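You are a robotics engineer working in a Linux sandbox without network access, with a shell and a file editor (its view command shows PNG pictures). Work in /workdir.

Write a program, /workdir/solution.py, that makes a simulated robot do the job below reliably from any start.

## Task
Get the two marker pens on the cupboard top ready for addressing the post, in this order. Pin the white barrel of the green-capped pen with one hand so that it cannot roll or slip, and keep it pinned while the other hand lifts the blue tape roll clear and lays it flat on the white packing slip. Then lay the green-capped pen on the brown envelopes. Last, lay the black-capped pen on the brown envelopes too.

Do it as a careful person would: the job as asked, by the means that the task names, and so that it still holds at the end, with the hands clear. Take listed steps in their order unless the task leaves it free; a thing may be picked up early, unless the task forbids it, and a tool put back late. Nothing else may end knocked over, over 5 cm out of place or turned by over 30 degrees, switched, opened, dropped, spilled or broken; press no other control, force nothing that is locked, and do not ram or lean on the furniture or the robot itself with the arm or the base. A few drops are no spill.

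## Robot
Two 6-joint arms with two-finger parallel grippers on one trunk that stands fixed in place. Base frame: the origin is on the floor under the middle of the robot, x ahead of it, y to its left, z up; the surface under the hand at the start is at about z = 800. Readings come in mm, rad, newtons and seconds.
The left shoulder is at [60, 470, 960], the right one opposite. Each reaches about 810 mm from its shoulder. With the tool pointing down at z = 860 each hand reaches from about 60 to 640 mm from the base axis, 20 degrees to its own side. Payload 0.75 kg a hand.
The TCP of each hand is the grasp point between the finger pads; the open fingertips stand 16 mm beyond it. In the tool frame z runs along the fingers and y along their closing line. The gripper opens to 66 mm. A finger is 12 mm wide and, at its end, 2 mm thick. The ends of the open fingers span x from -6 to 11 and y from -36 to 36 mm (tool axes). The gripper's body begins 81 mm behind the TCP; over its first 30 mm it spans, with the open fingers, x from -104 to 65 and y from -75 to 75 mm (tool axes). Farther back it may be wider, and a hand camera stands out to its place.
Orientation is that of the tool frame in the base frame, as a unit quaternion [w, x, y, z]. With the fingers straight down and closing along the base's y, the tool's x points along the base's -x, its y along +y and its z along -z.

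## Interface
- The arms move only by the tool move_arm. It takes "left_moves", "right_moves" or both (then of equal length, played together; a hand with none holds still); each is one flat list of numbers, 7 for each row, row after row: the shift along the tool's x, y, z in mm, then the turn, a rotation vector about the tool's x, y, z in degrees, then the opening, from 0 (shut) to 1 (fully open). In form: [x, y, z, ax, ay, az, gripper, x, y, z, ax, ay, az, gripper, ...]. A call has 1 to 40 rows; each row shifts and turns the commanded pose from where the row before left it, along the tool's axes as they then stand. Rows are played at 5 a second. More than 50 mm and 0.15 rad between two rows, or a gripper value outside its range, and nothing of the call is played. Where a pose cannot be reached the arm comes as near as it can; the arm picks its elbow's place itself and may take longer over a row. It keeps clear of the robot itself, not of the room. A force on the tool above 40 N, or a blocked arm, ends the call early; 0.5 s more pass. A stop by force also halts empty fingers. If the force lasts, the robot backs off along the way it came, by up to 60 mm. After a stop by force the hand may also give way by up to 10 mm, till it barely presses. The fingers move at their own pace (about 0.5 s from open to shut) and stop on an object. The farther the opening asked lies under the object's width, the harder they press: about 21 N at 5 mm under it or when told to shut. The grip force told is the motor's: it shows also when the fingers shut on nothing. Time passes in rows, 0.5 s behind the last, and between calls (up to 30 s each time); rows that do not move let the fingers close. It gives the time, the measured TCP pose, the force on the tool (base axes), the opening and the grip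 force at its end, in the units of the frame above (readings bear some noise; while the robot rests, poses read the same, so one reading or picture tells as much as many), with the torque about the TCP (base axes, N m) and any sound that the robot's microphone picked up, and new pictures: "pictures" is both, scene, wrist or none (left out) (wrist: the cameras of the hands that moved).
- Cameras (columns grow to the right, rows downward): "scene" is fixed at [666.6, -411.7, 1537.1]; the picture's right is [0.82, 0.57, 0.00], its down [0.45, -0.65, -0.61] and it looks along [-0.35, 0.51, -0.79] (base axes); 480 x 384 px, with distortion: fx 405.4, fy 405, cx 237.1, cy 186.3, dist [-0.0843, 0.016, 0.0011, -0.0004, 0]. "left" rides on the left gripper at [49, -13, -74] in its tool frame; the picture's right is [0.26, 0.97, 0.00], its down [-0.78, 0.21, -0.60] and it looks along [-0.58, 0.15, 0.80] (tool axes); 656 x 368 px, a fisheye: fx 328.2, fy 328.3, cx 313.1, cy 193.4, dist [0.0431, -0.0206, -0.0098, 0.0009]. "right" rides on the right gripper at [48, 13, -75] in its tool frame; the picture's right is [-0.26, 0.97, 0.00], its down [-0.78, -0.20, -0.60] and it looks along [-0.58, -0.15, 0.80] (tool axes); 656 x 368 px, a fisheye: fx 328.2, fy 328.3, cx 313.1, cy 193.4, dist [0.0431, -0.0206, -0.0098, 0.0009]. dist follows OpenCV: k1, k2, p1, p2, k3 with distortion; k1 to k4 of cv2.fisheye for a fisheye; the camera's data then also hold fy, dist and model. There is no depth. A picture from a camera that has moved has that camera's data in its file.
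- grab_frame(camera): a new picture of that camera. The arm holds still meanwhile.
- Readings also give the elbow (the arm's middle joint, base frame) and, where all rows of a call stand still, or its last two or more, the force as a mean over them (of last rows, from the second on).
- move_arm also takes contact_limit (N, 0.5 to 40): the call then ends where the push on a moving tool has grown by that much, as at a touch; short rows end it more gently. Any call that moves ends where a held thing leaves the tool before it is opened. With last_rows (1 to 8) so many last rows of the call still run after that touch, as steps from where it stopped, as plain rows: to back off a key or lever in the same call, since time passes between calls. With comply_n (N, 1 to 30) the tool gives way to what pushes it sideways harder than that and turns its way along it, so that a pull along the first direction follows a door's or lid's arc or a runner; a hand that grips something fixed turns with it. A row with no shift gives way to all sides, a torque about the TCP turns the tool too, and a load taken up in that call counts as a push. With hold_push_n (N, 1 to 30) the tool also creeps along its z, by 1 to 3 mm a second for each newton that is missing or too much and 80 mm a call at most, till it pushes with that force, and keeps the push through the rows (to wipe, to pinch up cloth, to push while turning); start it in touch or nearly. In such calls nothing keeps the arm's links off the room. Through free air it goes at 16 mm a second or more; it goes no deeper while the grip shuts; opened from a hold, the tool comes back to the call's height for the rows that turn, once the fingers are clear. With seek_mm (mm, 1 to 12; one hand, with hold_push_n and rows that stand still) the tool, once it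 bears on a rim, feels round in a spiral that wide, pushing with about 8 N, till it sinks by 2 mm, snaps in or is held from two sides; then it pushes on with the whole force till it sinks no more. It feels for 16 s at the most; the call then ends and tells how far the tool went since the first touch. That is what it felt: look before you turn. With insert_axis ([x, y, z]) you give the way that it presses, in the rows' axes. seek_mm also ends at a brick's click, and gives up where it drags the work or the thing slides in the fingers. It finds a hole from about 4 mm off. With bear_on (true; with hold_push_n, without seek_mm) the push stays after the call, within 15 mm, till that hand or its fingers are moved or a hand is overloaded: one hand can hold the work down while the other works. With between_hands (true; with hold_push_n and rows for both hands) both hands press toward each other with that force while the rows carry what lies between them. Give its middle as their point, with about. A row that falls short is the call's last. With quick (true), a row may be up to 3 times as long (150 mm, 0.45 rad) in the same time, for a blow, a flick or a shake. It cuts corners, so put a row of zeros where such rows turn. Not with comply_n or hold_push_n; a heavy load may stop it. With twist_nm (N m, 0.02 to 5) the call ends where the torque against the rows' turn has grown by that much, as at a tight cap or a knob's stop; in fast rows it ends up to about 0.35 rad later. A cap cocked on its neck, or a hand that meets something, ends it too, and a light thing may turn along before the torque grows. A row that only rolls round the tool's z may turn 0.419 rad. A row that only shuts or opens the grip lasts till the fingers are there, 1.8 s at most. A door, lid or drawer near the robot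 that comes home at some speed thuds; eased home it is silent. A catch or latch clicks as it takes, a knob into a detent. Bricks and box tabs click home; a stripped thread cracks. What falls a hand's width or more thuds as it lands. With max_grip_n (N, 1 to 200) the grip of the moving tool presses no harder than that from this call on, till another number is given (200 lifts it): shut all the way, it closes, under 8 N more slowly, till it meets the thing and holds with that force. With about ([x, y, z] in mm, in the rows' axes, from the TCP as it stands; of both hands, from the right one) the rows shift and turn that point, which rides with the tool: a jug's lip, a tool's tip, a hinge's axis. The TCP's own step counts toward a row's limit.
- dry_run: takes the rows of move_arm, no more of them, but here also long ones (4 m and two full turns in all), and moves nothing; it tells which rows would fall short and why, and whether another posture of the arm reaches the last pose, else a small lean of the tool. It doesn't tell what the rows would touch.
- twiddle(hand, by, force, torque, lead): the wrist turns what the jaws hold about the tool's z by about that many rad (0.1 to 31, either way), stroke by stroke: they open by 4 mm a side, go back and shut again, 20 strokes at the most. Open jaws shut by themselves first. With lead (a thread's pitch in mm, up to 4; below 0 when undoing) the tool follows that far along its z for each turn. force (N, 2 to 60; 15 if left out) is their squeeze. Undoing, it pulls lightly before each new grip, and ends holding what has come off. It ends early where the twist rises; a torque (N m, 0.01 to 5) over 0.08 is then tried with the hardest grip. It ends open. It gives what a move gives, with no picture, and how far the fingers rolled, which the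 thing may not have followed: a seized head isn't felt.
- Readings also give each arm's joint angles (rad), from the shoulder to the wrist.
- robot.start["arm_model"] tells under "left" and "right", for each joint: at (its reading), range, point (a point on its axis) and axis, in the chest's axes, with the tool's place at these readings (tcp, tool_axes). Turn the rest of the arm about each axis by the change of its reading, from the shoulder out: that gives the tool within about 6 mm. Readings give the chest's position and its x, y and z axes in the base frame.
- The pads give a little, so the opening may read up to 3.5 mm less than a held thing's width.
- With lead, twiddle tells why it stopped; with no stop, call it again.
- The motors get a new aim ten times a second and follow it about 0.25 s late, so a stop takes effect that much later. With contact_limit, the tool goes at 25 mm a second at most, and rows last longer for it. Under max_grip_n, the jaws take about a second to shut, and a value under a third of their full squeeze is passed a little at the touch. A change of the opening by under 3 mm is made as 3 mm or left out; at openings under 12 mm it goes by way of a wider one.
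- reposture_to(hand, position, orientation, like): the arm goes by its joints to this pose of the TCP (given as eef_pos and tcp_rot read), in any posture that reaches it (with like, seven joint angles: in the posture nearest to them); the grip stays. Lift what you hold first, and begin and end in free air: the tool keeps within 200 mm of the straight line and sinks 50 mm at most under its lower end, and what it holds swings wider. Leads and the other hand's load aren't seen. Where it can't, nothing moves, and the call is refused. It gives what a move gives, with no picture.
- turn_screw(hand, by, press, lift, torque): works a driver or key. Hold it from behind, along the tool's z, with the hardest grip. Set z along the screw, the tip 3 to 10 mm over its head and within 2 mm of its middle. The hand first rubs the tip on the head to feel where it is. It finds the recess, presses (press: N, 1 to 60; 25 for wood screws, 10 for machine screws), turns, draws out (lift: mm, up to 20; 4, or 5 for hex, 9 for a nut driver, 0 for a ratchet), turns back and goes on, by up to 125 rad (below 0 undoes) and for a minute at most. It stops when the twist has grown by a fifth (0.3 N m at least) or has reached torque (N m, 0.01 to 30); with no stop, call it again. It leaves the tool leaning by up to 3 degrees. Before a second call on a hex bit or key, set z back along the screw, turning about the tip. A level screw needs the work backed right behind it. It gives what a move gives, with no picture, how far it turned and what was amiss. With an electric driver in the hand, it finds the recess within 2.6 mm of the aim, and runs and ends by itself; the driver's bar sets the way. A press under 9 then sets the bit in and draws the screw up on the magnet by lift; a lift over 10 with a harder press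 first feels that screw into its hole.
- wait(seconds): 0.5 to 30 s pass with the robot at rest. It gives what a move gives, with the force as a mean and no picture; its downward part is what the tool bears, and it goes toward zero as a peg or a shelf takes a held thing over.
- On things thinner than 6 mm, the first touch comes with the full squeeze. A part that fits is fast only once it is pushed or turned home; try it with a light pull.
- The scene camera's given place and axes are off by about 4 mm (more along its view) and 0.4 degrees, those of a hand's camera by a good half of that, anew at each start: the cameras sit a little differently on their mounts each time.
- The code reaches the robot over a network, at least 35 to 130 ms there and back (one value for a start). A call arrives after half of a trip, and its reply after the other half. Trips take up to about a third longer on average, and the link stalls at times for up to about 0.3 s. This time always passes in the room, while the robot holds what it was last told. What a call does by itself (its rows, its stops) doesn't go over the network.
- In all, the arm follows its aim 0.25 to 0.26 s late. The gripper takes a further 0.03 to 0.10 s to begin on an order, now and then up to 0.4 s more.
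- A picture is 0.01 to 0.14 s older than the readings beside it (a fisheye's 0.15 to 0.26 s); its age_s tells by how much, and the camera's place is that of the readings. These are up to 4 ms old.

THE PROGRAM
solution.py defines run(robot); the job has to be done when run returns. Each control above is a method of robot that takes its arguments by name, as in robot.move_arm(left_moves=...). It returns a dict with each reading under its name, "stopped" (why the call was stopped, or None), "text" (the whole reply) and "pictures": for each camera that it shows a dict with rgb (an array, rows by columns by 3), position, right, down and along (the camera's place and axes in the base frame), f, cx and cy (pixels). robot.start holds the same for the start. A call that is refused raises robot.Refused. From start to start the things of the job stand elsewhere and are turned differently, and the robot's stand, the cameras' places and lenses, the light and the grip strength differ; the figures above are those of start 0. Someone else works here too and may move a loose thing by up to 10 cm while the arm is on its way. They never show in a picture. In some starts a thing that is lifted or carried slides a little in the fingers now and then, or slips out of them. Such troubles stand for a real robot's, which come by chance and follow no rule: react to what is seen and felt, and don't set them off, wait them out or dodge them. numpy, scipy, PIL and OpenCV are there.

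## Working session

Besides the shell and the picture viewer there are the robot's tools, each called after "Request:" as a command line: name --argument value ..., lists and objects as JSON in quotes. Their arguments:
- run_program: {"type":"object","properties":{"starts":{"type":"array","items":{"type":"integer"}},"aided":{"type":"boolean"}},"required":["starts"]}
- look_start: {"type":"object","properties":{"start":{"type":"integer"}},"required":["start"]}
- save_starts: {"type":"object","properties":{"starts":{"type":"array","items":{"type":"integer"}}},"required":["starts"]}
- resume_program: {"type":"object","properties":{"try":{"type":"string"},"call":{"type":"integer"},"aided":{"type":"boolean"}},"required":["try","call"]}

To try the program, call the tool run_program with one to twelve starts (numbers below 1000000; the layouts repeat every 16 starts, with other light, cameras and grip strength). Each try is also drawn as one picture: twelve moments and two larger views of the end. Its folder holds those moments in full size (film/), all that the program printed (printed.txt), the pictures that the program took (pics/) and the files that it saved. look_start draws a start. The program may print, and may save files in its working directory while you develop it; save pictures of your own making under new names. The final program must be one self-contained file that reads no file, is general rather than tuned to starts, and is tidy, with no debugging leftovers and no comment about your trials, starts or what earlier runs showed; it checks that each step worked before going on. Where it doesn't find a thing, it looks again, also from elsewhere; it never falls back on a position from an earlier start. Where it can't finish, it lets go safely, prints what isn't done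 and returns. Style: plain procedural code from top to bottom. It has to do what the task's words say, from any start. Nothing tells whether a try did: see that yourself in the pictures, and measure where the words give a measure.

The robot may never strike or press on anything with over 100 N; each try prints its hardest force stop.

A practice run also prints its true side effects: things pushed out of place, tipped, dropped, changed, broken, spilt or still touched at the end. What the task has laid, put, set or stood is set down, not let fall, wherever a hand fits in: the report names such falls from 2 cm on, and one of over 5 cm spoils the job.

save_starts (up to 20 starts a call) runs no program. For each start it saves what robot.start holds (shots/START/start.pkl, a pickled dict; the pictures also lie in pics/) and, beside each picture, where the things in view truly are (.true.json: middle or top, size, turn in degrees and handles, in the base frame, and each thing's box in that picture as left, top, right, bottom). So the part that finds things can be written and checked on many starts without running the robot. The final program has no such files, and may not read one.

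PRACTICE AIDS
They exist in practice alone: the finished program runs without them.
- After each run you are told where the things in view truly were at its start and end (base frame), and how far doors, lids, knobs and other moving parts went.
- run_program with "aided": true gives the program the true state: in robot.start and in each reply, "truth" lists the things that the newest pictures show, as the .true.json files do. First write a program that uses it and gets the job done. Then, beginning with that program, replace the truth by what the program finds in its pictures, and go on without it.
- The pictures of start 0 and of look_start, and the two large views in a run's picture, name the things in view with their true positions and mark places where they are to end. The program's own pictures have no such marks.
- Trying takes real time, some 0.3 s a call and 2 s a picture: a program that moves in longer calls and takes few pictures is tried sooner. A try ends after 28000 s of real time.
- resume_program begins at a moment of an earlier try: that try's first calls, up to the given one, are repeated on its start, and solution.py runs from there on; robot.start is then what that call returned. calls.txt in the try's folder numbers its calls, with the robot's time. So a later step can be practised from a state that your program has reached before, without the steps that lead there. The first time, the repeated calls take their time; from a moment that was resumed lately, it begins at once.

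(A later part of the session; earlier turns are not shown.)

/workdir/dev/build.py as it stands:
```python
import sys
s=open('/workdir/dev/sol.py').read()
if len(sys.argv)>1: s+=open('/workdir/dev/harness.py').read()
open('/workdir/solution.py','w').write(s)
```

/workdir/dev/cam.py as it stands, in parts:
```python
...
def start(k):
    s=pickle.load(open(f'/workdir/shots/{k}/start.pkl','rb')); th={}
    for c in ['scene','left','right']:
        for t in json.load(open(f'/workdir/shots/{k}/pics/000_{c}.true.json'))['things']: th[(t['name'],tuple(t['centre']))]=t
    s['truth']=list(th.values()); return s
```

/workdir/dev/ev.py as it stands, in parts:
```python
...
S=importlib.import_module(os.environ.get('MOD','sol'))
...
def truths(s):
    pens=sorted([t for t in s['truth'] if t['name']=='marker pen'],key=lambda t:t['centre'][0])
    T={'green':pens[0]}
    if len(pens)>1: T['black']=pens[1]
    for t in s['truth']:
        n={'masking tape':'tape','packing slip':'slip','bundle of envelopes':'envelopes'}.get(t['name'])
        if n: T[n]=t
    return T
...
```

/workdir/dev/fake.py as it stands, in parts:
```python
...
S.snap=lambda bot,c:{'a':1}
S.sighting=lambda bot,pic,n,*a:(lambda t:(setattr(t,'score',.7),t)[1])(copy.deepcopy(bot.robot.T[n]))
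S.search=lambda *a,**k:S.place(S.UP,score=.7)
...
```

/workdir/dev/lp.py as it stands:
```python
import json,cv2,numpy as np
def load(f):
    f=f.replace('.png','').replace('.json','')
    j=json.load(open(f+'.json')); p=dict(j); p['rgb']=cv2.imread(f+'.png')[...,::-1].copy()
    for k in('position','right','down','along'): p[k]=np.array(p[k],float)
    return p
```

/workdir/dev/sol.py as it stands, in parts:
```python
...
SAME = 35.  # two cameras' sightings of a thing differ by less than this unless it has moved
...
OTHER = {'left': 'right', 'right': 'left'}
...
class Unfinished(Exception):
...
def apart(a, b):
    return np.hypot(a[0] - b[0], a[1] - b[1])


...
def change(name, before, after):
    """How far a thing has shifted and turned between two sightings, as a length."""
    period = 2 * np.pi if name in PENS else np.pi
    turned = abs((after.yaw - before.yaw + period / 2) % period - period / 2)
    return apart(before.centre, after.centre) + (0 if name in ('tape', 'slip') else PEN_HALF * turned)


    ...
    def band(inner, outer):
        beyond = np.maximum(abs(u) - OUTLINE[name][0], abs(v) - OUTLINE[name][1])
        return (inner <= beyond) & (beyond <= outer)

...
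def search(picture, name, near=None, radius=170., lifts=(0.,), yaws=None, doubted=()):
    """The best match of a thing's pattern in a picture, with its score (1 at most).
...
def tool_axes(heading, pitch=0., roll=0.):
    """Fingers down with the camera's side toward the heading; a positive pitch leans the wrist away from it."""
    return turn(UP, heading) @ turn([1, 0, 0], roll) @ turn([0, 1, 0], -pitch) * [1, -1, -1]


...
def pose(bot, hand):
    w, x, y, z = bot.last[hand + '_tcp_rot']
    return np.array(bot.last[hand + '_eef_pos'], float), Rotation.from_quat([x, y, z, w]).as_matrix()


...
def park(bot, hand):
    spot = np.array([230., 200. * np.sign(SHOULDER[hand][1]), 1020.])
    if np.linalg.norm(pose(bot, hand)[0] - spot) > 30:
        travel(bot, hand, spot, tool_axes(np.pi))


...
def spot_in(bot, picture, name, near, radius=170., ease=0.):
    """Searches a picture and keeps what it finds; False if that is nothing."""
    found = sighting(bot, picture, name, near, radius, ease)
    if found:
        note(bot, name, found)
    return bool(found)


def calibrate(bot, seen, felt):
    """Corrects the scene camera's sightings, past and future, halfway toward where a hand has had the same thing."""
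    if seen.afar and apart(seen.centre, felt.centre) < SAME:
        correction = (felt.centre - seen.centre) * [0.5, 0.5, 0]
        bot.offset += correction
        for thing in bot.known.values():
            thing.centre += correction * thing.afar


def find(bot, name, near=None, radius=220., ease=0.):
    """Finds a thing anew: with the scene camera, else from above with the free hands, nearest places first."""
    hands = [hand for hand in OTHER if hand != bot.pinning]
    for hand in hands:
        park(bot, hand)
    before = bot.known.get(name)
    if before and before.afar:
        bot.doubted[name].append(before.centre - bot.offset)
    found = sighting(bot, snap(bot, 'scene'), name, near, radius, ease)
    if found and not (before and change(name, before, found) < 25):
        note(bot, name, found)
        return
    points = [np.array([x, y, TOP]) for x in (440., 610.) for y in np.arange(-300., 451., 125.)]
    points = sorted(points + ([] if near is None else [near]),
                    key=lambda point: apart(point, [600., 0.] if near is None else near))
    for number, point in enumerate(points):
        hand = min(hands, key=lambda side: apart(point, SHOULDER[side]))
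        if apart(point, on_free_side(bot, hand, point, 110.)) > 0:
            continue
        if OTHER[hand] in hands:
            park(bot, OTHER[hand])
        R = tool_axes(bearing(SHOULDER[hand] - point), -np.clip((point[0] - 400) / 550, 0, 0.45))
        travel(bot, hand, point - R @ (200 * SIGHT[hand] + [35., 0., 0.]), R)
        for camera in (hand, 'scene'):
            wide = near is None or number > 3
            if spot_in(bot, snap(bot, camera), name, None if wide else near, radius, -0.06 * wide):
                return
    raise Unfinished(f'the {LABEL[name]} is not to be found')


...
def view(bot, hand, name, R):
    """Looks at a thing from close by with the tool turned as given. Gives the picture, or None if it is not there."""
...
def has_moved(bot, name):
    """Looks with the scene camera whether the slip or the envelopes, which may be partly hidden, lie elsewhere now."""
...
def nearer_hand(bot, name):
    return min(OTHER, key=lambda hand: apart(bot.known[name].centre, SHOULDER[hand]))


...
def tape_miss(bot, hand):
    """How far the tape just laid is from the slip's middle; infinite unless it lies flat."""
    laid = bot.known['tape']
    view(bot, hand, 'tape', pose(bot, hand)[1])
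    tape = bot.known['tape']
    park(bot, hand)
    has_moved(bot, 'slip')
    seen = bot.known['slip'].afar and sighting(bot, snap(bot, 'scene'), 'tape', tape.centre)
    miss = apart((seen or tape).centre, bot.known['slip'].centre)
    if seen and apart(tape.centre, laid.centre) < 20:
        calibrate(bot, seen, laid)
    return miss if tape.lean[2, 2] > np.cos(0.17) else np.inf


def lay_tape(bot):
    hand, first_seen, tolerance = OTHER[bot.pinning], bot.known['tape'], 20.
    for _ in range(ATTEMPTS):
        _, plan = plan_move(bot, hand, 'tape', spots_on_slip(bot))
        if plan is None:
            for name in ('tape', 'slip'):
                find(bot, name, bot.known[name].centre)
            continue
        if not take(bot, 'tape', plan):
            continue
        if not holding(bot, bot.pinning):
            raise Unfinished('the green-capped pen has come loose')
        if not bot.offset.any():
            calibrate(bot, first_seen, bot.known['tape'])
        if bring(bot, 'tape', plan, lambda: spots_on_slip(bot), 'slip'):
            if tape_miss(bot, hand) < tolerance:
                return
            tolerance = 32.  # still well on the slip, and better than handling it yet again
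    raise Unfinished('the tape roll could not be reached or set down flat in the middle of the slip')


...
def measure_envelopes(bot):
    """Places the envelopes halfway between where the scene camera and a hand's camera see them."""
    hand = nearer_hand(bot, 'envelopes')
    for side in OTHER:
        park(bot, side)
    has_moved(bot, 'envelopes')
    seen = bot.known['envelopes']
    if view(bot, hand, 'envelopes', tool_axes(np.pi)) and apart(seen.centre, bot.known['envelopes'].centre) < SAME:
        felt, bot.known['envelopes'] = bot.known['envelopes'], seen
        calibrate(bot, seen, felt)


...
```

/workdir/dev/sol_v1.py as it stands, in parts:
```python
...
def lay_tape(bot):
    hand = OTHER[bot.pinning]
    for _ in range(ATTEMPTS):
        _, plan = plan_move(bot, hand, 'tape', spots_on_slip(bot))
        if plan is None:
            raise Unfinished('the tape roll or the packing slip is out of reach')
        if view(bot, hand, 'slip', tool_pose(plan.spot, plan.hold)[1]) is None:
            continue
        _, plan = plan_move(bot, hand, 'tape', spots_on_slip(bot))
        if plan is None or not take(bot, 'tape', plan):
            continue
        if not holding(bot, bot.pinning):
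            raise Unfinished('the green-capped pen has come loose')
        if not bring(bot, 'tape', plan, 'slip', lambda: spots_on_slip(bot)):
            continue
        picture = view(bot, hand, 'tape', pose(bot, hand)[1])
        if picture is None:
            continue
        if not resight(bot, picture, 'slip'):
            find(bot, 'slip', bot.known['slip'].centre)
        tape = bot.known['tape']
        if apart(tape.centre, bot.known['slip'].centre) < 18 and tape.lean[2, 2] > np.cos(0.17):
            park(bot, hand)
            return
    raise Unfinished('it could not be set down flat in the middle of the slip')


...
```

View /workdir/dev/v.png

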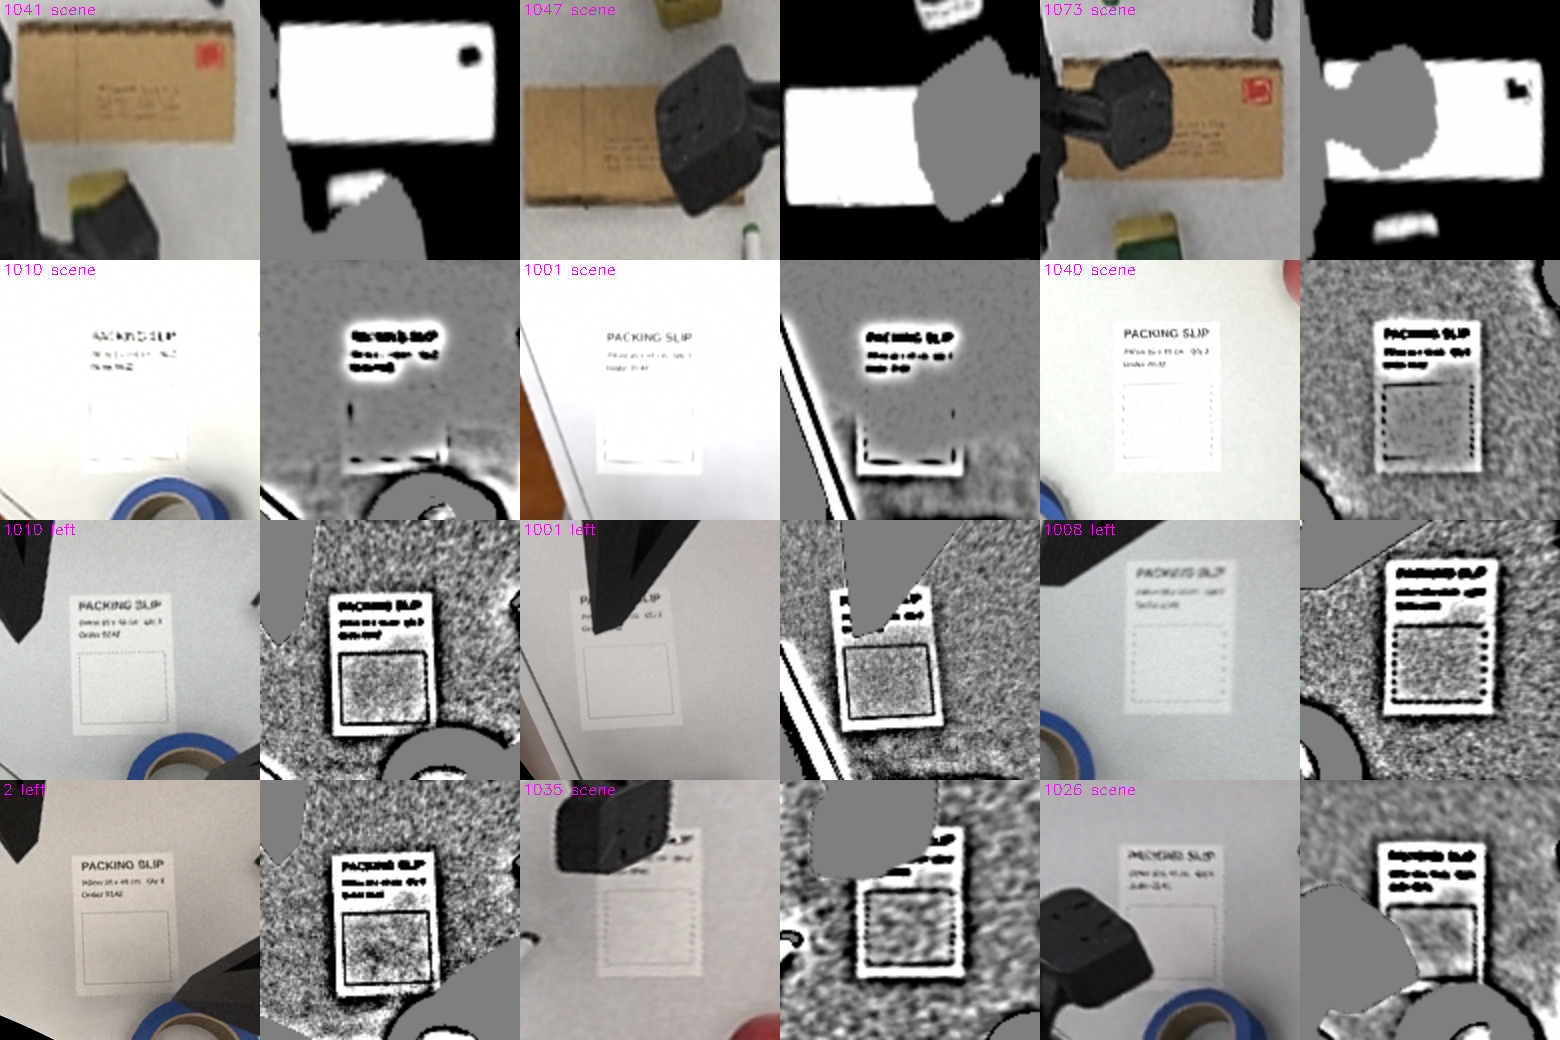

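```bash
cd /workdir/dev; cat > ex2.py <<'E'
import sys,pickle,glob,numpy as np,cv2,sol as S
from cam import start
from lp import load
from ev import truths
from multiprocessing import Pool
cv2.setNumThreads(1)
R=[r for r in pickle.load(open('ev.pkl','rb')) if r[1]=='slip']
sub=sorted(R,key=lambda r:r[2])[:10]; sub+=[r for r in sorted(R,key=lambda r:-r[3]) if r not in sub][:8]
A=[o for o in pickle.load(open('set.pkl','rb')) if o['name']=='slip' and o['radius']==12]
pat0=S.pattern
def variant(v):
    def pattern(name,u,w):
        box=lambda u0,u1,v0,v1:(u0<=u)&(u<=u1)&(v0<=w)&(w<=v1)
        b=np.maximum(abs(u)-52.5,abs(w)-74); band=lambda i,o:(i<=b)&(b<=o)
        pr=box(-43,43,58,65)|box(-43,40,41,47)|box(-43,-2,27,32)
        gaps=box(-43,43,50,54)|box(-43,43,35,38)|box(-43,43,68,72)|box(-43,0,19,23)
        if len(v)>4: gaps=box(-48,48,20,72)&~(box(-45,45,56,67)|box(-45,42,39,49)|box(-45,0,25,34))
        return [('tone',v[0],band(-6,0)),('tone',-v[1],band(0,7)),('tone',-v[2],pr),('tone',v[3],gaps)]
    S.pattern=pattern if v else pat0
def one(a):
    v,r=a; variant(v)
    if isinstance(r,dict):
        p=load(r['f']); c=np.array(r['near'],float); t=S.search(p,'slip',c,12.,yaws=np.radians(r['yaw']+np.array([-8,-4,0,4,8]))); f=S.search(p,'slip',c,130.,yaws=np.radians(np.arange(0,360,8)),doubted=[c]*20)
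        return 'm',r['f'][8:-10].replace('_start',':').replace('pics/',''),t.score,f.score
    k=r[0]; T=truths(start(int(k.split('start')[1])%16 if isinstance(k,str) else k)); c=np.array(T['slip']['centre'],float)
    p=load(sorted(glob.glob(f'../runs/{k}/pics/*_scene.png'))[1]) if isinstance(k,str) else start(k)['pictures']['scene']
    t=S.search(p,'slip',c,50.,yaws=np.radians(T['slip']['yaw']+np.arange(-10,11,4))); f=S.search(p,'slip',yaws=np.radians(np.arange(2,360,8)),doubted=[t.centre]*20)
    return 's',str(k)[-4:],t.score,f.score,round(S.apart(t.centre,c))
if __name__=='__main__':
  P=Pool(2)
  for v in eval(sys.argv[1]):
    O=P.map(one,[(v,r) for r in sub+A],2); print(v)
    for kind in 'sm':
        o=[x for x in O if x[0]==kind]
        print(' ',kind,'true',np.percentile([x[2] for x in o],[0,10,50,90]).round(2),'false',np.percentile([x[3] for x in o],[50,90,100]).round(2),'tight',[(x[1],round(x[2],2),round(x[3],2),*x[4:]) for x in sorted(o,key=lambda x:x[2]-x[3])[:5]],flush=True)
E
time python ex2.py "[(),(.25,.3,.27,.18),(.2,.28,.3,.22),(.2,.28,.3,.22,1),(.15,.25,.35,.25,1)]"
```

```text
()
  s true [0.22 0.34 0.5  0.67] false [0.28 0.3  0.3 ] tight [('1010', 0.22, 0.26, 8), ('41', 0.35, 0.3, 6), ('1001', 0.32, 0.24, 9), ('1040', 0.38, 0.24, 7), ('1026', 0.47, 0.29, 7)]
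  m true [0.13 0.17 0.28 0.42] false [0.19 0.25 0.29] tight [('013:211/109', 0.16, 0.18), ('013:213/109', 0.13, 0.13), ('013:210/108', 0.24, 0.2), ('013:217/107', 0.25, 0.21), ('013:212/123', 0.22, 0.18)]
(0.25, 0.3, 0.27, 0.18)
  s true [0.39 0.43 0.61 0.74] false [0.34 0.37 0.38] tight [('1010', 0.39, 0.28, 8), ('41', 0.4, 0.29, 8), ('1035', 0.44, 0.31, 8), ('1001', 0.44, 0.28, 9), ('1040', 0.5, 0.3, 6)]
  m true [0.12 0.18 0.29 0.48] false [0.23 0.31 0.36] tight [('013:211/109', 0.17, 0.26), ('013:213/109', 0.12, 0.15), ('013:219/108', 0.14, 0.13), ('013:217/107', 0.26, 0.24), ('013:210/108', 0.24, 0.21)]
(0.2, 0.28, 0.3, 0.22)
  s true [0.42 0.43 0.64 0.75] false [0.37 0.4  0.41] tight [('1035', 0.43, 0.35, 8), ('41', 0.42, 0.31, 8), ('1010', 0.42, 0.29, 8), ('1001', 0.47, 0.3, 9), ('1040', 0.53, 0.33, 4)]
  m true [0.11 0.17 0.29 0.5 ] false [0.25 0.34 0.39] tight [('013:211/109', 0.16, 0.28), ('013:213/109', 0.11, 0.17), ('013:213/078', 0.25, 0.26), ('013:219/108', 0.13, 0.13), ('013:217/107', 0.26, 0.26)]
(0.2, 0.28, 0.3, 0.22, 1)
  s true [0.38 0.41 0.61 0.73] false [0.33 0.36 0.37] tight [('41', 0.4, 0.29, 6), ('1010', 0.38, 0.26, 8), ('1035', 0.43, 0.29, 8), ('1001', 0.42, 0.26, 9), ('1040', 0.5, 0.3, 4)]
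  m true [0.11 0.16 0.27 0.48] false [0.21 0.3  0.36] tight [('013:211/109', 0.16, 0.24), ('013:213/109', 0.11, 0.16), ('013:216/107', 0.16, 0.16), ('013:217/107', 0.23, 0.22), ('013:213/078', 0.26, 0.24)]
(0.15, 0.25, 0.35, 0.25, 1)
  s true [0.41 0.42 0.64 0.74] false [0.35 0.39 0.4 ] tight [('1035', 0.42, 0.33, 8), ('41', 0.42, 0.31, 6), ('1010', 0.41, 0.27, 8), ('1001', 0.43, 0.29, 9), ('1040', 0.52, 0.32, 4)]
  m true [0.11 0.16 0.28 0.49] false [0.23 0.33 0.38] tight [('013:211/109', 0.15, 0.25), ('013:213/109', 0.11, 0.18), ('013:213/078', 0.21, 0.26), ('013:216/107', 0.15, 0.17), ('013:217/107', 0.24, 0.23)]
real	0m49.287s
user	1m33.606s
sys	0m1.490s
```

```bash
cd /workdir/dev; cat > t7.py <<'E'
import pickle,numpy as np,sol as S,cv2
from lp import load
from multiprocessing import Pool
cv2.setNumThreads(1)
A=[o for o in pickle.load(open('set.pkl','rb')) if o['name']=='tape' and o['cam']!='scene' and o['radius']==170]
last={o['f'].split('/')[2]:o for o in A}
def one(o):
    p=load(o['f']); c=np.array(o['at'],float)
    t=S.search(p,'slip',c,25.,S.LIFTS); f=S.search(p,'slip',c,130.,S.LIFTS,doubted=[c]*20); a=S.search(p,'slip',c,130.,S.LIFTS)
    return f"{o['f'].split('/')[2][-3:]} under {t.score:.2f}@{S.apart(t.centre,c):.0f} best {a.score:.2f}@{S.apart(a.centre,c):.0f} far {f.score:.2f}"
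print(' | '.join(Pool(2).map(one,last.values())))
E
time python t7.py
```

```text
102 under 0.24@3 best 0.23@2 far 0.13 | 104 under 0.18@6 best 0.18@7 far 0.14 | 106 under 0.22@1 best 0.22@118 far 0.22 | 113 under 0.18@1 best 0.17@3 far 0.13 | 128 under 0.23@6 best 0.23@7 far 0.14 | 130 under 0.15@25 best 0.18@34 far 0.16 | 131 under 0.18@9 best 0.19@8 far 0.16 | 132 under 0.18@7 best 0.18@126 far 0.18 | 133 under 0.11@9 best 0.15@115 far 0.15 | 135 under 0.27@1 best 0.27@0 far 0.17 | 137 under 0.15@23 best 0.15@22 far 0.13 | 139 under 0.23@6 best 0.23@4 far 0.19 | 140 under 0.17@9 best 0.17@9 far 0.14 | 141 under 0.17@24 best 0.17@23 far 0.13 | 142 under 0.23@3 best 0.22@3 far 0.13 | 143 under 0.14@7 best 0.15@125 far 0.15 | 208 under 0.17@1 best 0.17@3 far 0.16 | 209 under 0.16@10 best 0.17@11 far 0.16 | 210 under 0.16@24 best 0.17@23 far 0.13 | 211 under 0.09@24 best 0.16@119 far 0.16 | 212 under 0.16@25 best 0.19@112 far 0.19 | 213 under 0.21@3 best 0.22@4 far 0.14 | 214 under 0.16@4 best 0.16@4 far 0.14 | 215 under 0.17@3 best 0.17@4 far 0.15 | 216 under 0.11@21 best 0.16@118 far 0.16 | 217 under 0.15@22 best 0.15@22 far 0.12 | 218 under 0.15@5 best 0.15@4 far 0.11 | 219 under 0.19@9 best 0.19@9 far 0.18
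real	0m41.249s
user	1m10.797s
sys	0m0.637s
```

```bash
cd /workdir/dev; python - <<'E'
s=open('sol.py').read()
def rep(a,b):
    global s
    assert s.count(a)==1,a
    s=s.replace(a,b)
rep('''def calibrate(bot, seen, felt):
    """Corrects the scene camera's sightings, past and future, halfway toward where a hand has had the same thing."""
    if seen.afar and apart(seen.centre, felt.centre) < SAME:
        correction = (felt.centre - seen.centre) * [0.5, 0.5, 0]
''','''def calibrate(bot, seen, felt):
    """Corrects the scene camera's sightings, past and future, toward where a hand has had the same thing.

    The hand errs too, so they go halfway, but end 10 mm from it at most.
    """
    if seen.afar:
        correction = (felt.centre - seen.centre) * [1, 1, 0] * (1 - 10 / max(20., apart(seen.centre, felt.centre)))
''')
rep('''None if wide else near, radius, -0.06 * wide):''','''None if wide else near, radius, -0.06 if wide else ease):''')
rep('''    view(bot, hand, 'tape', pose(bot, hand)[1])
    tape = bot.known['tape']
    park(bot, hand)
    has_moved(bot, 'slip')
''','''    picture = view(bot, hand, 'tape', pose(bot, hand)[1])
    tape = bot.known['tape']
    park(bot, hand)
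    if not has_moved(bot, 'slip') and picture:
        spot_in(bot, picture, 'slip', tape.centre, 130.)
''')
rep('''        if not bot.offset.any():
            calibrate''','''        if not bot.offset.any() and change('tape', first_seen, bot.known['tape']) < SAME:
            calibrate''')
rep('''    """Places the envelopes halfway between where the scene camera and a hand's camera see them."""
    hand = nearer_hand(bot, 'envelopes')
    for side in OTHER:
        park(bot, side)
    has_moved(bot, 'envelopes')
    seen = bot.known['envelopes']
    if view(bot, hand, 'envelopes', tool_axes(np.pi)) and apart(seen.centre, bot.known['envelopes'].centre) < SAME:
        felt, bot.known['envelopes'] = bot.known['envelopes'], seen
        calibrate(bot, seen, felt)
''','''    """Places the envelopes between where the scene camera and a hand's camera see them.

    Where the two differ much, the envelopes may have been moved between the looks, so both look once more.
    """
    for limit in (SAME, 2 * SAME):
        for hand in OTHER:
            park(bot, hand)
        has_moved(bot, 'envelopes')
        seen = bot.known['envelopes']
        picture = view(bot, nearer_hand(bot, 'envelopes'), 'envelopes', tool_axes(np.pi))
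        felt = bot.known['envelopes']
        if picture and apart(seen.centre, felt.centre) < limit:
            bot.known['envelopes'] = seen
            calibrate(bot, seen, felt)
            return
''')
open('sol.py','w').write(s)
E
sed -i 's/S.sighting=lambda bot,pic,n,\*a:/S.sighting=lambda bot,pic,n,*a,**k:/' fake.py; time python fake.py | cut -c1-220; python build.py debug
```

```text
(0, None)  n150 4s gR(p20 s0 r0 o34 d526 t2.3 tL(p-3 s0 r-11 o45 d440 t2.3>1.9)>2.3) gR(p20 s-0 r0 o2 d554 t2.4>0.7 m39) bR(p-39 s30 r6 o14 d582 t-1.0>1.8 m33)  
(1, None)  n194 6s gR(p30 s0 r0 o34 d570 t2.2 tL(p-5 s0 r-9 o45 d443 t2.2>1.7)>2.2) gR(p-30 s10 r0 o13 d579 t-0.7>1.2 m39) bL(p36 s-10 r6 o1 d583 t-2.0>-1.6) bR(p-30 s0 r0 o2 d563 t-0.7>1.1 m33)  {'table': (15.06, 124)}
(2, None)  n186 5s gR(p20 s-0 r0 o34 d526 t2.3 tL(p-3 s0 r-11 o45 d440 t2.3>2.1)>2.3) gR(p-20 s0 r0 o2 d558 t-0.8>0.9 m39) bL(p29 s-10 r6 o14 d582 t-1.9>-2.2) bR(p10 s-0 r0 o1 d559 t2.2>0.6 m33)  
(3, None)  n191 4s gR(p20 s-0 r0 o34 d526 t2.3 tL(p-3 s0 r11 o45 d461 t-0.3>-0.2)>2.3) gR(p-20 s0 r0 o2 d558 t-0.8>0.9 m39) bL(p29 s0 r0 o2 d577 t2.3>2.1) bR(p10 s-0 r-0 o1 d548 t-1.7>-2.4 m33)  
(4, None)  n192 5s gR(p20 s0 r0 o34 d526 t2.3 tL(p-3 s0 r-11 o45 d440 t2.3>2.2)>2.3) gR(p-20 s0 r0 o2 d558 t-0.8>0.4 m39) bL(p29 s10 r-6 o1 d573 t1.8>1.8) bR(p-10 s0 r0 o1 d539 t1.0>0.4 m33)  
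(5, None)  n144 1s gR(p20 s0 r0 o34 d489 t2.2 tL(p-3 s0 r-11 o45 d474 t2.2>2.3)>2.2) gR(p10 s-0 r0 o1 d544 t2.4>0.7 m39) bR(p29 s0 r0 o2 d570 t-2.6>-1.7 m33)  
(6, None)  n148 2s gR(p20 s0 r0 o34 d489 t2.2 tL(p-3 s0 r-11 o45 d474 t2.2>1.2)>2.2) gR(p-10 s-0 r0 o1 d547 t-0.7>0.7 m39) bR(p-30 s0 r6 o1 d543 t-0.6>1.2 m33)  
(7, None)  n148 5s gR(p20 s0 r0 o34 d526 t2.3 tL(p-3 s0 r-11 o45 d440 t2.3>1.2)>2.3) gR(p-20 s0 r0 o2 d558 t-0.8>1.0 m39) bR(p-30 s10 r0 o43 d580 t-0.4>1.4 m33)  
(8, None)  n187 4s gR(p20 s-0 r0 o34 d526 t2.3 tL(p-3 s0 r-11 o45 d440 t2.3>2.2)>2.3) gR(p-20 s0 r0 o2 d558 t-0.8>1.0 m39) bL(p36 s-10 r0 o28 d573 t2.5>1.8) bR(p10 s-0 r-0 o1 d548 t-1.7>-2.3 m33)  {'table': (15.88, 118)}
(9, None)  n146 6s gR(p20 s0 r-0 o34 d465 t1.9 tL(p-3 s0 r-11 o45 d581 t2.1>2.3)>1.9) gR(p-20 s0 r0 o2 d488 t-1.2>0.3 m39) bR(p36 s-10 r6 o29 d584 t-2.1>-1.7 m34)  {'twist': (0.14, 144), 'table': (15.06, 117)}
(10, None)  n148 7s gR(p20 s0 r-0 o34 d465 t1.9 tL(p-3 s0 r-11 o45 d581 t2.1>1.9)>1.9) gR(p-20 s0 r0 o2 d488 t-1.2>0.3 m39) bR(p-39 s0 r6 o1 d577 t-0.7>1.5 m33)  
(11, None)  n189 7s gR(p20 s0 r0 o34 d489 t2.2 tL(p-3 s0 r-11 o45 d474 t2.2>2.2)>2.2) gR(p20 s0 r0 o2 d516 t2.2>2.3 m39) bL(p-30 s0 r0 o2 d533 t0.7>0.1) bR(p20 s0 r0 o2 d500 t1.6>2.2 m33)  
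(12, None)  n191 24s gR(p20 s-0 r-0 o34 d526 t2.3 tL(p-3 s0 r11 o45 d462 t-0.3>-0.2)>2.3) gR(p20 s-0 r-0 o2 d554 t2.4>1.7 m32) bL(p29 s10 r0 o2 d572 t2.1>2.2) bR(p10 s0 r0 o14 d552 t1.1>1.9 m39)  
(13, None)  n194 5s gR(p20 s0 r0 o34 d526 t2.3 tL(p-3 s0 r11 o45 d462 t-0.3>0.1)>2.3) gR(p-20 s0 r0 o2 d558 t-0.8>0.8 m39) bL(p10 s0 r6 o1 d554 t-1.9>-2.2) bR(p-20 s0 r0 o2 d551 t-0.6>0.9 m33)  
(14, None)  n189 4s gR(p20 s-0 r0 o34 d526 t2.3 tL(p-3 s0 r-11 o45 d440 t2.3>2.0)>2.3) gR(p-20 s-0 r0 o2 d558 t-0.8>1.0 m39) bL(p36 s-0 r0 o2 d583 t2.6>1.6) bR(p20 s0 r0 o2 d545 t-1.9>-2.1 m33)  {'table': (15.88, 120)}
(15, None)  n192 6s gR(p30 s0 r0 o34 d570 t2.2 tL(p-5 s0 r-9 o45 d443 t2.2>1.4)>2.2) gR(p-30 s10 r0 o13 d579 t-0.7>1.2 m39) bL(p29 s10 r-6 o1 d576 t2.1>1.9) bR(p29 s-10 r0 o2 d553 t-2.1>-2.0 m33)  
real	0m49.540s
user	1m34.312s
sys	0m0.155s
```

Request:
run_program --starts '[219,1041,1010,1001,1040,25,53,1021,1056,1078,46,1008]'

```text
start 219: the program ran to its end; ended at 413 s after 306 calls; force stops 0; side effects: none; picture: runs/018_start219/film.png
truly, at the start (base frame, mm): marker pen middle [400.0, -11.0, 809.0], turned 90.0 degrees; masking tape middle [401.0, 48.0, 822.0], turned -89.0 degrees; packing slip middle [521.0, 252.0, 800.0], turned 67.0 degrees; bundle of envelopes middle [536.0, -141.0, 807.0], turned -108.0 degrees; marker pen middle [534.0, 60.0, 809.0], turned -63.0 degrees; sponge middle [440.0, -350.0, 816.0]; right packing cupboard door middle [307.0, -203.0, 640.0], turned to 0.0 degrees (shut 0.0, open 108.0); spray bottle trigger middle [680.0, -353.0, 1025.0], turned to -0.0 degrees (shut 0.0, open 20.0)
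truly, at the end (base frame, mm): marker pen middle [524.0, -139.0, 823.0], turned 73.0 degrees; masking tape middle [515.0, 258.0, 813.0], turned -56.0 degrees; packing slip middle [521.0, 252.0, 800.0], turned 67.0 degrees; bundle of envelopes middle [536.0, -141.0, 807.0], turned -108.0 degrees; marker pen middle [562.0, -148.0, 823.0], turned -108.0 degrees; sponge middle [440.0, -350.0, 816.0]; right packing cupboard door middle [307.0, -203.0, 640.0], turned to 0.0 degrees (shut 0.0, open 108.0); left packing cupboard door middle [307.0, 343.0, 640.0], turned to 0.0 degrees (shut 0.0, open 108.0)
truly, parts that move: right packing cupboard door turns from 0 (shut) to 108 (open) degrees: 0 at the start, 0 to 0 on the way, 0 at the end; spray bottle trigger turns from 0 (shut) to 20 (open) degrees: -0 at the start, -0 to -0 on the way, -0 at the end; left packing cupboard door turns from 0 (shut) to 108 (open) degrees: 0 at the start, 0 to 0 on the way, 0 at the end
All done.

start 1041: the program ran to its end; ended at 485 s after 331 calls; force stops 0; side effects: none; picture: runs/018_start1041/film.png
truly, at the start (base frame, mm): marker pen middle [450.0, 89.0, 809.0], turned 90.0 degrees; masking tape middle [451.0, 148.0, 822.0], turned -89.0 degrees; packing slip middle [557.0, 381.0, 800.0], turned 127.0 degrees; bundle of envelopes middle [510.0, -100.0, 807.0], turned 0.0 degrees; marker pen middle [602.0, 55.0, 809.0], turned -91.0 degrees; sponge middle [490.0, -250.0, 816.0]; right packing cupboard door middle [357.0, -103.0, 640.0], turned to 0.0 degrees (shut 0.0, open 108.0); spray bottle trigger middle [730.0, -253.0, 1025.0], turned to -0.0 degrees (shut 0.0, open 20.0)
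truly, at the end (base frame, mm): marker pen middle [498.0, -94.0, 823.0], turned -2.0 degrees; masking tape middle [554.0, 391.0, 813.0], turned -43.0 degrees; packing slip middle [557.0, 381.0, 800.0], turned 127.0 degrees; bundle of envelopes middle [510.0, -100.0, 807.0], turned 0.0 degrees; marker pen middle [500.0, -134.0, 824.0], turned -178.0 degrees; sponge middle [490.0, -250.0, 816.0]; right packing cupboard door middle [357.0, -103.0, 640.0], turned to 0.0 degrees (shut 0.0, open 108.0)
truly, parts that move: right packing cupboard door turns from 0 (shut) to 108 (open) degrees: 0 at the start, 0 to 0 on the way, 0 at the end; spray bottle trigger turns from 0 (shut) to 20 (open) degrees: -0 at the start, -0 to -0 on the way, -0 at the end; left packing cupboard door turns from 0 (shut) to 108 (open) degrees: 0 at the start, 0 to 0 on the way, 0 at the end
The black-capped pen slipped out of the fingers.
All done.

start 1010: the program ran to its end; ended at 456 s after 327 calls; force stops 0; side effects: none; picture: runs/018_start1010/film.png
truly, at the start (base frame, mm): marker pen middle [400.0, 39.0, 809.0], turned 90.0 degrees; masking tape middle [401.0, 98.0, 822.0], turned -89.0 degrees; packing slip middle [476.0, 228.0, 800.0], turned -49.0 degrees; bundle of envelopes middle [445.0, -166.0, 807.0], turned 2.0 degrees; marker pen middle [604.0, 99.0, 809.0], turned -98.0 degrees; sponge middle [440.0, -300.0, 816.0]; right packing cupboard door middle [307.0, -153.0, 640.0], turned to 0.0 degrees (shut 0.0, open 108.0); spray bottle trigger middle [680.0, -303.0, 1025.0], turned to -0.0 degrees (shut 0.0, open 20.0); spray bottle middle [680.0, -340.0, 935.0], turned -90.0 degrees
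truly, at the end (base frame, mm): marker pen middle [434.0, -185.0, 823.0], turned 8.0 degrees; masking tape middle [463.0, 229.0, 813.0], turned -91.0 degrees; packing slip middle [476.0, 228.0, 800.0], turned -49.0 degrees; bundle of envelopes middle [445.0, -166.0, 807.0], turned 2.0 degrees; marker pen middle [436.0, -144.0, 823.0], turned 3.0 degrees; sponge middle [440.0, -300.0, 816.0]; right packing cupboard door middle [307.0, -153.0, 640.0], turned to 0.0 degrees (shut 0.0, open 108.0); left packing cupboard door middle [307.0, 393.0, 640.0], turned to 0.0 degrees (shut 0.0, open 108.0)
truly, parts that move: right packing cupboard door turns from 0 (shut) to 108 (open) degrees: 0 at the start, 0 to 0 on the way, 0 at the end; spray bottle trigger turns from 0 (shut) to 20 (open) degrees: -0 at the start, -0 to -0 on the way, -0 at the end; left packing cupboard door turns from 0 (shut) to 108 (open) degrees: 0 at the start, 0 to 0 on the way, 0 at the end
All done.

start 1001: the program ran to its end; ended at 340 s after 230 calls; force stops 0; side effects: none; picture: runs/018_start1001/film.png
truly, at the start (base frame, mm): marker pen middle [450.0, -111.0, 809.0], turned 90.0 degrees; masking tape middle [451.0, -52.0, 822.0], turned -89.0 degrees; packing slip middle [463.0, 152.0, 800.0], turned -20.0 degrees; bundle of envelopes middle [500.0, -291.0, 807.0], turned -169.0 degrees; marker pen middle [707.0, -172.0, 809.0], turned -21.0 degrees; left packing cupboard door middle [357.0, 243.0, 640.0], turned to 0.0 degrees (shut 0.0, open 108.0); sponge middle [490.0, -450.0, 816.0]
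truly, at the end (base frame, mm): marker pen middle [494.0, -306.0, 823.0], turned 10.0 degrees; masking tape middle [449.0, 154.0, 813.0], turned -92.0 degrees; packing slip middle [463.0, 152.0, 800.0], turned -20.0 degrees; bundle of envelopes middle [500.0, -291.0, 807.0], turned -169.0 degrees; marker pen middle [489.0, -265.0, 823.0], turned 8.0 degrees; left packing cupboard door middle [357.0, 243.0, 640.0], turned to 0.0 degrees (shut 0.0, open 108.0); right packing cupboard door middle [357.0, -303.0, 640.0], turned to 0.0 degrees (shut 0.0, open 108.0); sponge middle [490.0, -450.0, 816.0]
truly, parts that move: left packing cupboard door turns from 0 (shut) to 108 (open) degrees: 0 at the start, 0 to 0 on the way, 0 at the end; right packing cupboard door turns from 0 (shut) to 108 (open) degrees: 0 at the start, 0 to 0 on the way, 0 at the end; spray bottle trigger turns from 0 (shut) to 20 (open) degrees: -0 at the start, -0 to -0 on the way, -0 at the end
All done.

start 1040: the program ran to its end; ended at 431 s after 314 calls; force stops 0; side effects: none; picture: runs/018_start1040/film.png
truly, at the start (base frame, mm): marker pen middle [400.0, 39.0, 809.0], turned 90.0 degrees; masking tape middle [401.0, 98.0, 822.0], turned -89.0 degrees; packing slip middle [554.0, 229.0, 800.0], turned 1.0 degrees; bundle of envelopes middle [429.0, -128.0, 807.0], turned -7.0 degrees; marker pen middle [619.0, -43.0, 809.0], turned 101.0 degrees; sponge middle [440.0, -300.0, 816.0]; spray bottle trigger middle [680.0, -303.0, 1025.0], turned to -0.0 degrees (shut 0.0, open 20.0); right packing cupboard door middle [307.0, -153.0, 640.0], turned to 0.0 degrees (shut 0.0, open 108.0); spray bottle middle [680.0, -340.0, 935.0], turned -90.0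 degrees
truly, at the end (base frame, mm): marker pen middle [414.0, -146.0, 823.0], turned 170.0 degrees; masking tape middle [553.0, 229.0, 813.0], turned -45.0 degrees; packing slip middle [555.0, 229.0, 800.0], turned 1.0 degrees; bundle of envelopes middle [424.0, -135.0, 807.0], turned -7.0 degrees; marker pen middle [424.0, -104.0, 823.0], turned -6.0 degrees; sponge middle [440.0, -300.0, 816.0]; right packing cupboard door middle [307.0, -153.0, 640.0], turned to 0.0 degrees (shut 0.0, open 108.0); left packing cupboard door middle [307.0, 393.0, 640.0], turned to 0.0 degrees (shut 0.0, open 108.0)
truly, parts that move: spray bottle trigger turns from 0 (shut) to 20 (open) degrees: -0 at the start, -0 to -0 on the way, -0 at the end; right packing cupboard door turns from 0 (shut) to 108 (open) degrees: 0 at the start, 0 to 0 on the way, 0 at the end; left packing cupboard door turns from 0 (shut) to 108 (open) degrees: 0 at the start, 0 to 0 on the way, 0 at the end
The tape roll slipped out of the fingers.
All done.

start 25: the program ran to its end; ended at 331 s after 231 calls; force stops 0; side effects: none; picture: runs/018_start25/film.png
truly, at the start (base frame, mm): marker pen middle [450.0, -111.0, 809.0], turned 90.0 degrees; masking tape middle [451.0, -52.0, 822.0], turned -89.0 degrees; packing slip middle [463.0, 152.0, 800.0], turned -20.0 degrees; bundle of envelopes middle [500.0, -291.0, 807.0], turned -169.0 degrees; marker pen middle [707.0, -172.0, 809.0], turned -21.0 degrees; sponge middle [490.0, -450.0, 816.0]; spray bottle trigger middle [730.0, -453.0, 1025.0], turned to -0.0 degrees (shut 0.0, open 20.0); left packing cupboard door middle [357.0, 243.0, 640.0], turned to 0.0 degrees (shut 0.0, open 108.0); right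 packing cupboard door middle [357.0, -303.0, 640.0], turned to 0.0 degrees (shut 0.0, open 108.0); spray bottle middle [730.0, -490.0, 935.0], turned -90.0 degrees
truly, at the end (base frame, mm): marker pen middle [495.0, -302.0, 823.0], turned 11.0 degrees; masking tape middle [452.0, 146.0, 813.0], turned -97.0 degrees; packing slip middle [463.0, 152.0, 800.0], turned -20.0 degrees; bundle of envelopes middle [499.0, -291.0, 807.0], turned -169.0 degrees; marker pen middle [491.0, -266.0, 823.0], turned 8.0 degrees; left packing cupboard door middle [357.0, 243.0, 640.0], turned to 0.0 degrees (shut 0.0, open 108.0); right packing cupboard door middle [357.0, -303.0, 640.0], turned to 0.0 degrees (shut 0.0, open 108.0); sponge middle [490.0, -450.0, 816.0]
truly, parts that move: spray bottle trigger turns from 0 (shut) to 20 (open) degrees: -0 at the start, -0 to -0 on the way, -0 at the end; left packing cupboard door turns from 0 (shut) to 108 (open) degrees: 0 at the start, 0 to 0 on the way, 0 at the end; right packing cupboard door turns from 0 (shut) to 108 (open) degrees: 0 at the start, 0 to 0 on the way, 0 at the end
All done.

start 53: the program ran to its end; ended at 325 s after 236 calls; force stops 0; side effects: none; picture: runs/018_start53/film.png
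truly, at the start (base frame, mm): marker pen middle [400.0, -11.0, 809.0], turned 90.0 degrees; masking tape middle [401.0, 48.0, 822.0], turned -89.0 degrees; packing slip middle [528.0, 159.0, 800.0], turned -152.0 degrees; bundle of envelopes middle [434.0, -186.0, 807.0], turned 172.0 degrees; marker pen middle [584.0, -59.0, 809.0], turned -162.0 degrees; sponge middle [440.0, -350.0, 816.0]; right packing cupboard door middle [307.0, -203.0, 640.0], turned to 0.0 degrees (shut 0.0, open 108.0); spray bottle trigger middle [680.0, -353.0, 1025.0], turned to -0.0 degrees (shut 0.0, open 20.0); spray bottle middle [680.0, -390.0, 935.0], turned -90.0 degrees
truly, at the end (base frame, mm): marker pen middle [430.0, -194.0, 823.0], turned 171.0 degrees; masking tape middle [526.0, 167.0, 813.0], turned -89.0 degrees; packing slip middle [528.0, 159.0, 800.0], turned -152.0 degrees; bundle of envelopes middle [434.0, -186.0, 807.0], turned 172.0 degrees; marker pen middle [439.0, -146.0, 823.0], turned 172.0 degrees; sponge middle [440.0, -350.0, 816.0]; right packing cupboard door middle [307.0, -203.0, 640.0], turned to 0.0 degrees (shut 0.0, open 108.0); left packing cupboard door middle [307.0, 343.0, 640.0], turned to 0.0 degrees (shut 0.0, open 108.0)
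truly, parts that move: right packing cupboard door turns from 0 (shut) to 108 (open) degrees: 0 at the start, 0 to 0 on the way, 0 at the end; spray bottle trigger turns from 0 (shut) to 20 (open) degrees: -0 at the start, -0 to -0 on the way, -0 at the end; left packing cupboard door turns from 0 (shut) to 108 (open) degrees: 0 at the start, 0 to 0 on the way, 0 at the end
All done.

start 1021: the program ran to its end; ended at 441 s after 319 calls; force stops 0; side effects: none; picture: runs/018_start1021/film.png
truly, at the start (base frame, mm): marker pen middle [400.0, 39.0, 809.0], turned 90.0 degrees; masking tape middle [401.0, 98.0, 822.0], turned -89.0 degrees; packing slip middle [404.0, 377.0, 800.0], turned 35.0 degrees; bundle of envelopes middle [501.0, -139.0, 807.0], turned 3.0 degrees; marker pen middle [517.0, 103.0, 809.0], turned 76.0 degrees; sponge middle [440.0, -300.0, 816.0]; right packing cupboard door middle [307.0, -153.0, 640.0], turned to 0.0 degrees (shut 0.0, open 108.0); spray bottle trigger middle [680.0, -303.0, 1025.0], turned to -0.0 degrees (shut 0.0, open 20.0)
truly, at the end (base frame, mm): marker pen middle [491.0, -151.0, 823.0], turned 5.0 degrees; masking tape middle [400.0, 377.0, 813.0], turned -45.0 degrees; packing slip middle [404.0, 377.0, 800.0], turned 35.0 degrees; bundle of envelopes middle [501.0, -139.0, 807.0], turned 3.0 degrees; marker pen middle [490.0, -108.0, 823.0], turned 5.0 degrees; sponge middle [440.0, -300.0, 816.0]; right packing cupboard door middle [307.0, -153.0, 640.0], turned to 0.0 degrees (shut 0.0, open 108.0); left packing cupboard door middle [307.0, 393.0, 640.0], turned to 0.0 degrees (shut 0.0, open 108.0)
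truly, parts that move: right packing cupboard door turns from 0 (shut) to 108 (open) degrees: 0 at the start, 0 to 0 on the way, 0 at the end; spray bottle trigger turns from 0 (shut) to 20 (open) degrees: -0 at the start, -0 to -0 on the way, -0 at the end; left packing cupboard door turns from 0 (shut) to 108 (open) degrees: 0 at the start, 0 to 0 on the way, 0 at the end
All done.

start 1056: the program ran to its end; ended at 519 s after 370 calls; force stops 0; side effects: none; picture: runs/018_start1056/film.png
truly, at the start (base frame, mm): marker pen middle [400.0, 39.0, 809.0], turned 90.0 degrees; masking tape middle [401.0, 98.0, 822.0], turned -89.0 degrees; packing slip middle [554.0, 229.0, 800.0], turned 1.0 degrees; bundle of envelopes middle [429.0, -128.0, 807.0], turned -7.0 degrees; marker pen middle [619.0, -43.0, 809.0], turned 101.0 degrees; sponge middle [440.0, -300.0, 816.0]; right packing cupboard door middle [307.0, -153.0, 640.0], turned to 0.0 degrees (shut 0.0, open 108.0); spray bottle trigger middle [680.0, -303.0, 1025.0], turned to -0.0 degrees (shut 0.0, open 20.0); spray bottle middle [680.0, -340.0, 935.0], turned -90.0 degrees; packing tape roll middle [720.0, 356.0, 872.0], turned -90.0 degrees; left packing cupboard door middle [307.0, 393.0, 640.0], turned to 0.0 degrees (shut 0.0, open 108.0); packing tape roll middle [720.0, 356.0, 824.0], turned -90.0 degrees
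truly, at the end (base frame, mm): marker pen middle [421.0, -145.0, 823.0], turned 170.0 degrees; masking tape middle [554.0, 229.0, 813.0], turned -71.0 degrees; packing slip middle [554.0, 229.0, 800.0], turned 1.0 degrees; bundle of envelopes middle [428.0, -129.0, 807.0], turned -7.0 degrees; marker pen middle [429.0, -95.0, 822.0], turned 175.0 degrees; sponge middle [440.0, -300.0, 816.0]; right packing cupboard door middle [307.0, -153.0, 640.0], turned to 0.0 degrees (shut 0.0, open 108.0); left packing cupboard door middle [307.0, 393.0, 640.0], turned to 0.0 degrees (shut 0.0, open 108.0)
truly, parts that move: right packing cupboard door turns from 0 (shut) to 108 (open) degrees: 0 at the start, 0 to 0 on the way, 0 at the end; spray bottle trigger turns from 0 (shut) to 20 (open) degrees: -0 at the start, -0 to -0 on the way, -0 at the end; left packing cupboard door turns from 0 (shut) to 108 (open) degrees: 0 at the start, 0 to 0 on the way, 0 at the end
The black-capped pen slipped out of the fingers.
All done.

start 1078: the program ran to its end; ended at 331 s after 227 calls; force stops 0; side effects: none; picture: runs/018_start1078/film.png
truly, at the start (base frame, mm): marker pen middle [400.0, -11.0, 809.0], turned 90.0 degrees; masking tape middle [401.0, 48.0, 822.0], turned -89.0 degrees; packing slip middle [566.0, 275.0, 800.0], turned 83.0 degrees; bundle of envelopes middle [485.0, -188.0, 807.0], turned 177.0 degrees; marker pen middle [544.0, -44.0, 809.0], turned -116.0 degrees; sponge middle [440.0, -350.0, 816.0]; right packing cupboard door middle [307.0, -203.0, 640.0], turned to 0.0 degrees (shut 0.0, open 108.0)
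truly, at the end (base frame, mm): marker pen middle [479.0, -214.0, 823.0], turned -7.0 degrees; masking tape middle [566.0, 276.0, 813.0], turned -45.0 degrees; packing slip middle [566.0, 275.0, 800.0], turned 83.0 degrees; bundle of envelopes middle [487.0, -188.0, 807.0], turned 177.0 degrees; marker pen middle [495.0, -176.0, 823.0], turned 176.0 degrees; sponge middle [440.0, -350.0, 816.0]; right packing cupboard door middle [307.0, -203.0, 640.0], turned to 0.0 degrees (shut 0.0, open 108.0); left packing cupboard door middle [307.0, 343.0, 640.0], turned to 0.0 degrees (shut 0.0, open 108.0)
truly, parts that move: right packing cupboard door turns from 0 (shut) to 108 (open) degrees: 0 at the start, 0 to 0 on the way, 0 at the end; left packing cupboard door turns from 0 (shut) to 108 (open) degrees: 0 at the start, 0 to 0 on the way, 0 at the end; spray bottle trigger turns from 0 (shut) to 20 (open) degrees: -0 at the start, -0 to -0 on the way, -0 at the end
All done.

start 46: the program ran to its end; ended at 320 s after 227 calls; force stops 2, the hardest at 40 N; side effects: none; picture: runs/018_start46/film.png
truly, at the start (base frame, mm): marker pen middle [400.0, 39.0, 809.0], turned 90.0 degrees; masking tape middle [401.0, 98.0, 822.0], turned -89.0 degrees; packing slip middle [552.0, 288.0, 800.0], turned -149.0 degrees; bundle of envelopes middle [489.0, -127.0, 807.0], turned 176.0 degrees; marker pen middle [570.0, -10.0, 809.0], turned -24.0 degrees; sponge middle [440.0, -300.0, 816.0]; right packing cupboard door middle [307.0, -153.0, 640.0], turned to 0.0 degrees (shut 0.0, open 108.0); packing tape roll middle [720.0, 356.0, 872.0], turned -90.0 degrees; left packing cupboard door middle [307.0, 393.0, 640.0], turned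 to 0.0 degrees (shut 0.0, open 108.0)
truly, at the end (base frame, mm): marker pen middle [477.0, -145.0, 823.0], turned -1.0 degrees; masking tape middle [558.0, 303.0, 813.0], turned -7.0 degrees; packing slip middle [552.0, 288.0, 800.0], turned -149.0 degrees; bundle of envelopes middle [490.0, -127.0, 807.0], turned 176.0 degrees; marker pen middle [485.0, -103.0, 823.0], turned -2.0 degrees; sponge middle [440.0, -300.0, 816.0]; right packing cupboard door middle [307.0, -153.0, 640.0], turned to 0.0 degrees (shut 0.0, open 108.0); left packing cupboard door middle [307.0, 393.0, 640.0], turned to 0.0 degrees (shut 0.0, open 108.0)
truly, parts that move: right packing cupboard door turns from 0 (shut) to 108 (open) degrees: 0 at the start, 0 to 0 on the way, 0 at the end; left packing cupboard door turns from 0 (shut) to 108 (open) degrees: 0 at the start, 0 to 0 on the way, 0 at the end; spray bottle trigger turns from 0 (shut) to 20 (open) degrees: -0 at the start, -0 to -0 on the way, -0 at the end
All done.

start 1008: the program ran to its end; ended at 413 s after 296 calls; force stops 0; side effects: none; picture: runs/018_start1008/film.png
truly, at the start (base frame, mm): marker pen middle [400.0, 39.0, 809.0], turned 90.0 degrees; masking tape middle [401.0, 98.0, 822.0], turned -89.0 degrees; packing slip middle [554.0, 229.0, 800.0], turned 1.0 degrees; bundle of envelopes middle [429.0, -128.0, 807.0], turned -7.0 degrees; marker pen middle [619.0, -43.0, 809.0], turned 101.0 degrees; sponge middle [440.0, -300.0, 816.0]; right packing cupboard door middle [307.0, -153.0, 640.0], turned to 0.0 degrees (shut 0.0, open 108.0); spray bottle trigger middle [680.0, -303.0, 1025.0], turned to -0.0 degrees (shut 0.0, open 20.0); spray bottle middle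 [680.0, -340.0, 935.0], turned -90.0 degrees
truly, at the end (base frame, mm): marker pen middle [417.0, -142.0, 823.0], turned 169.0 degrees; masking tape middle [555.0, 227.0, 813.0], turned -42.0 degrees; packing slip middle [555.0, 228.0, 800.0], turned 1.0 degrees; bundle of envelopes middle [429.0, -128.0, 807.0], turned -7.0 degrees; marker pen middle [420.0, -92.0, 823.0], turned 175.0 degrees; sponge middle [440.0, -300.0, 816.0]; right packing cupboard door middle [307.0, -153.0, 640.0], turned to 0.0 degrees (shut 0.0, open 108.0); left packing cupboard door middle [307.0, 393.0, 640.0], turned to 0.0 degrees (shut 0.0, open 108.0)
truly, parts that move: right packing cupboard door turns from 0 (shut) to 108 (open) degrees: 0 at the start, 0 to 0 on the way, 0 at the end; spray bottle trigger turns from 0 (shut) to 20 (open) degrees: -0 at the start, -0 to -0 on the way, -0 at the end; left packing cupboard door turns from 0 (shut) to 108 (open) degrees: 0 at the start, 0 to 0 on the way, 0 at the end
All done.
```

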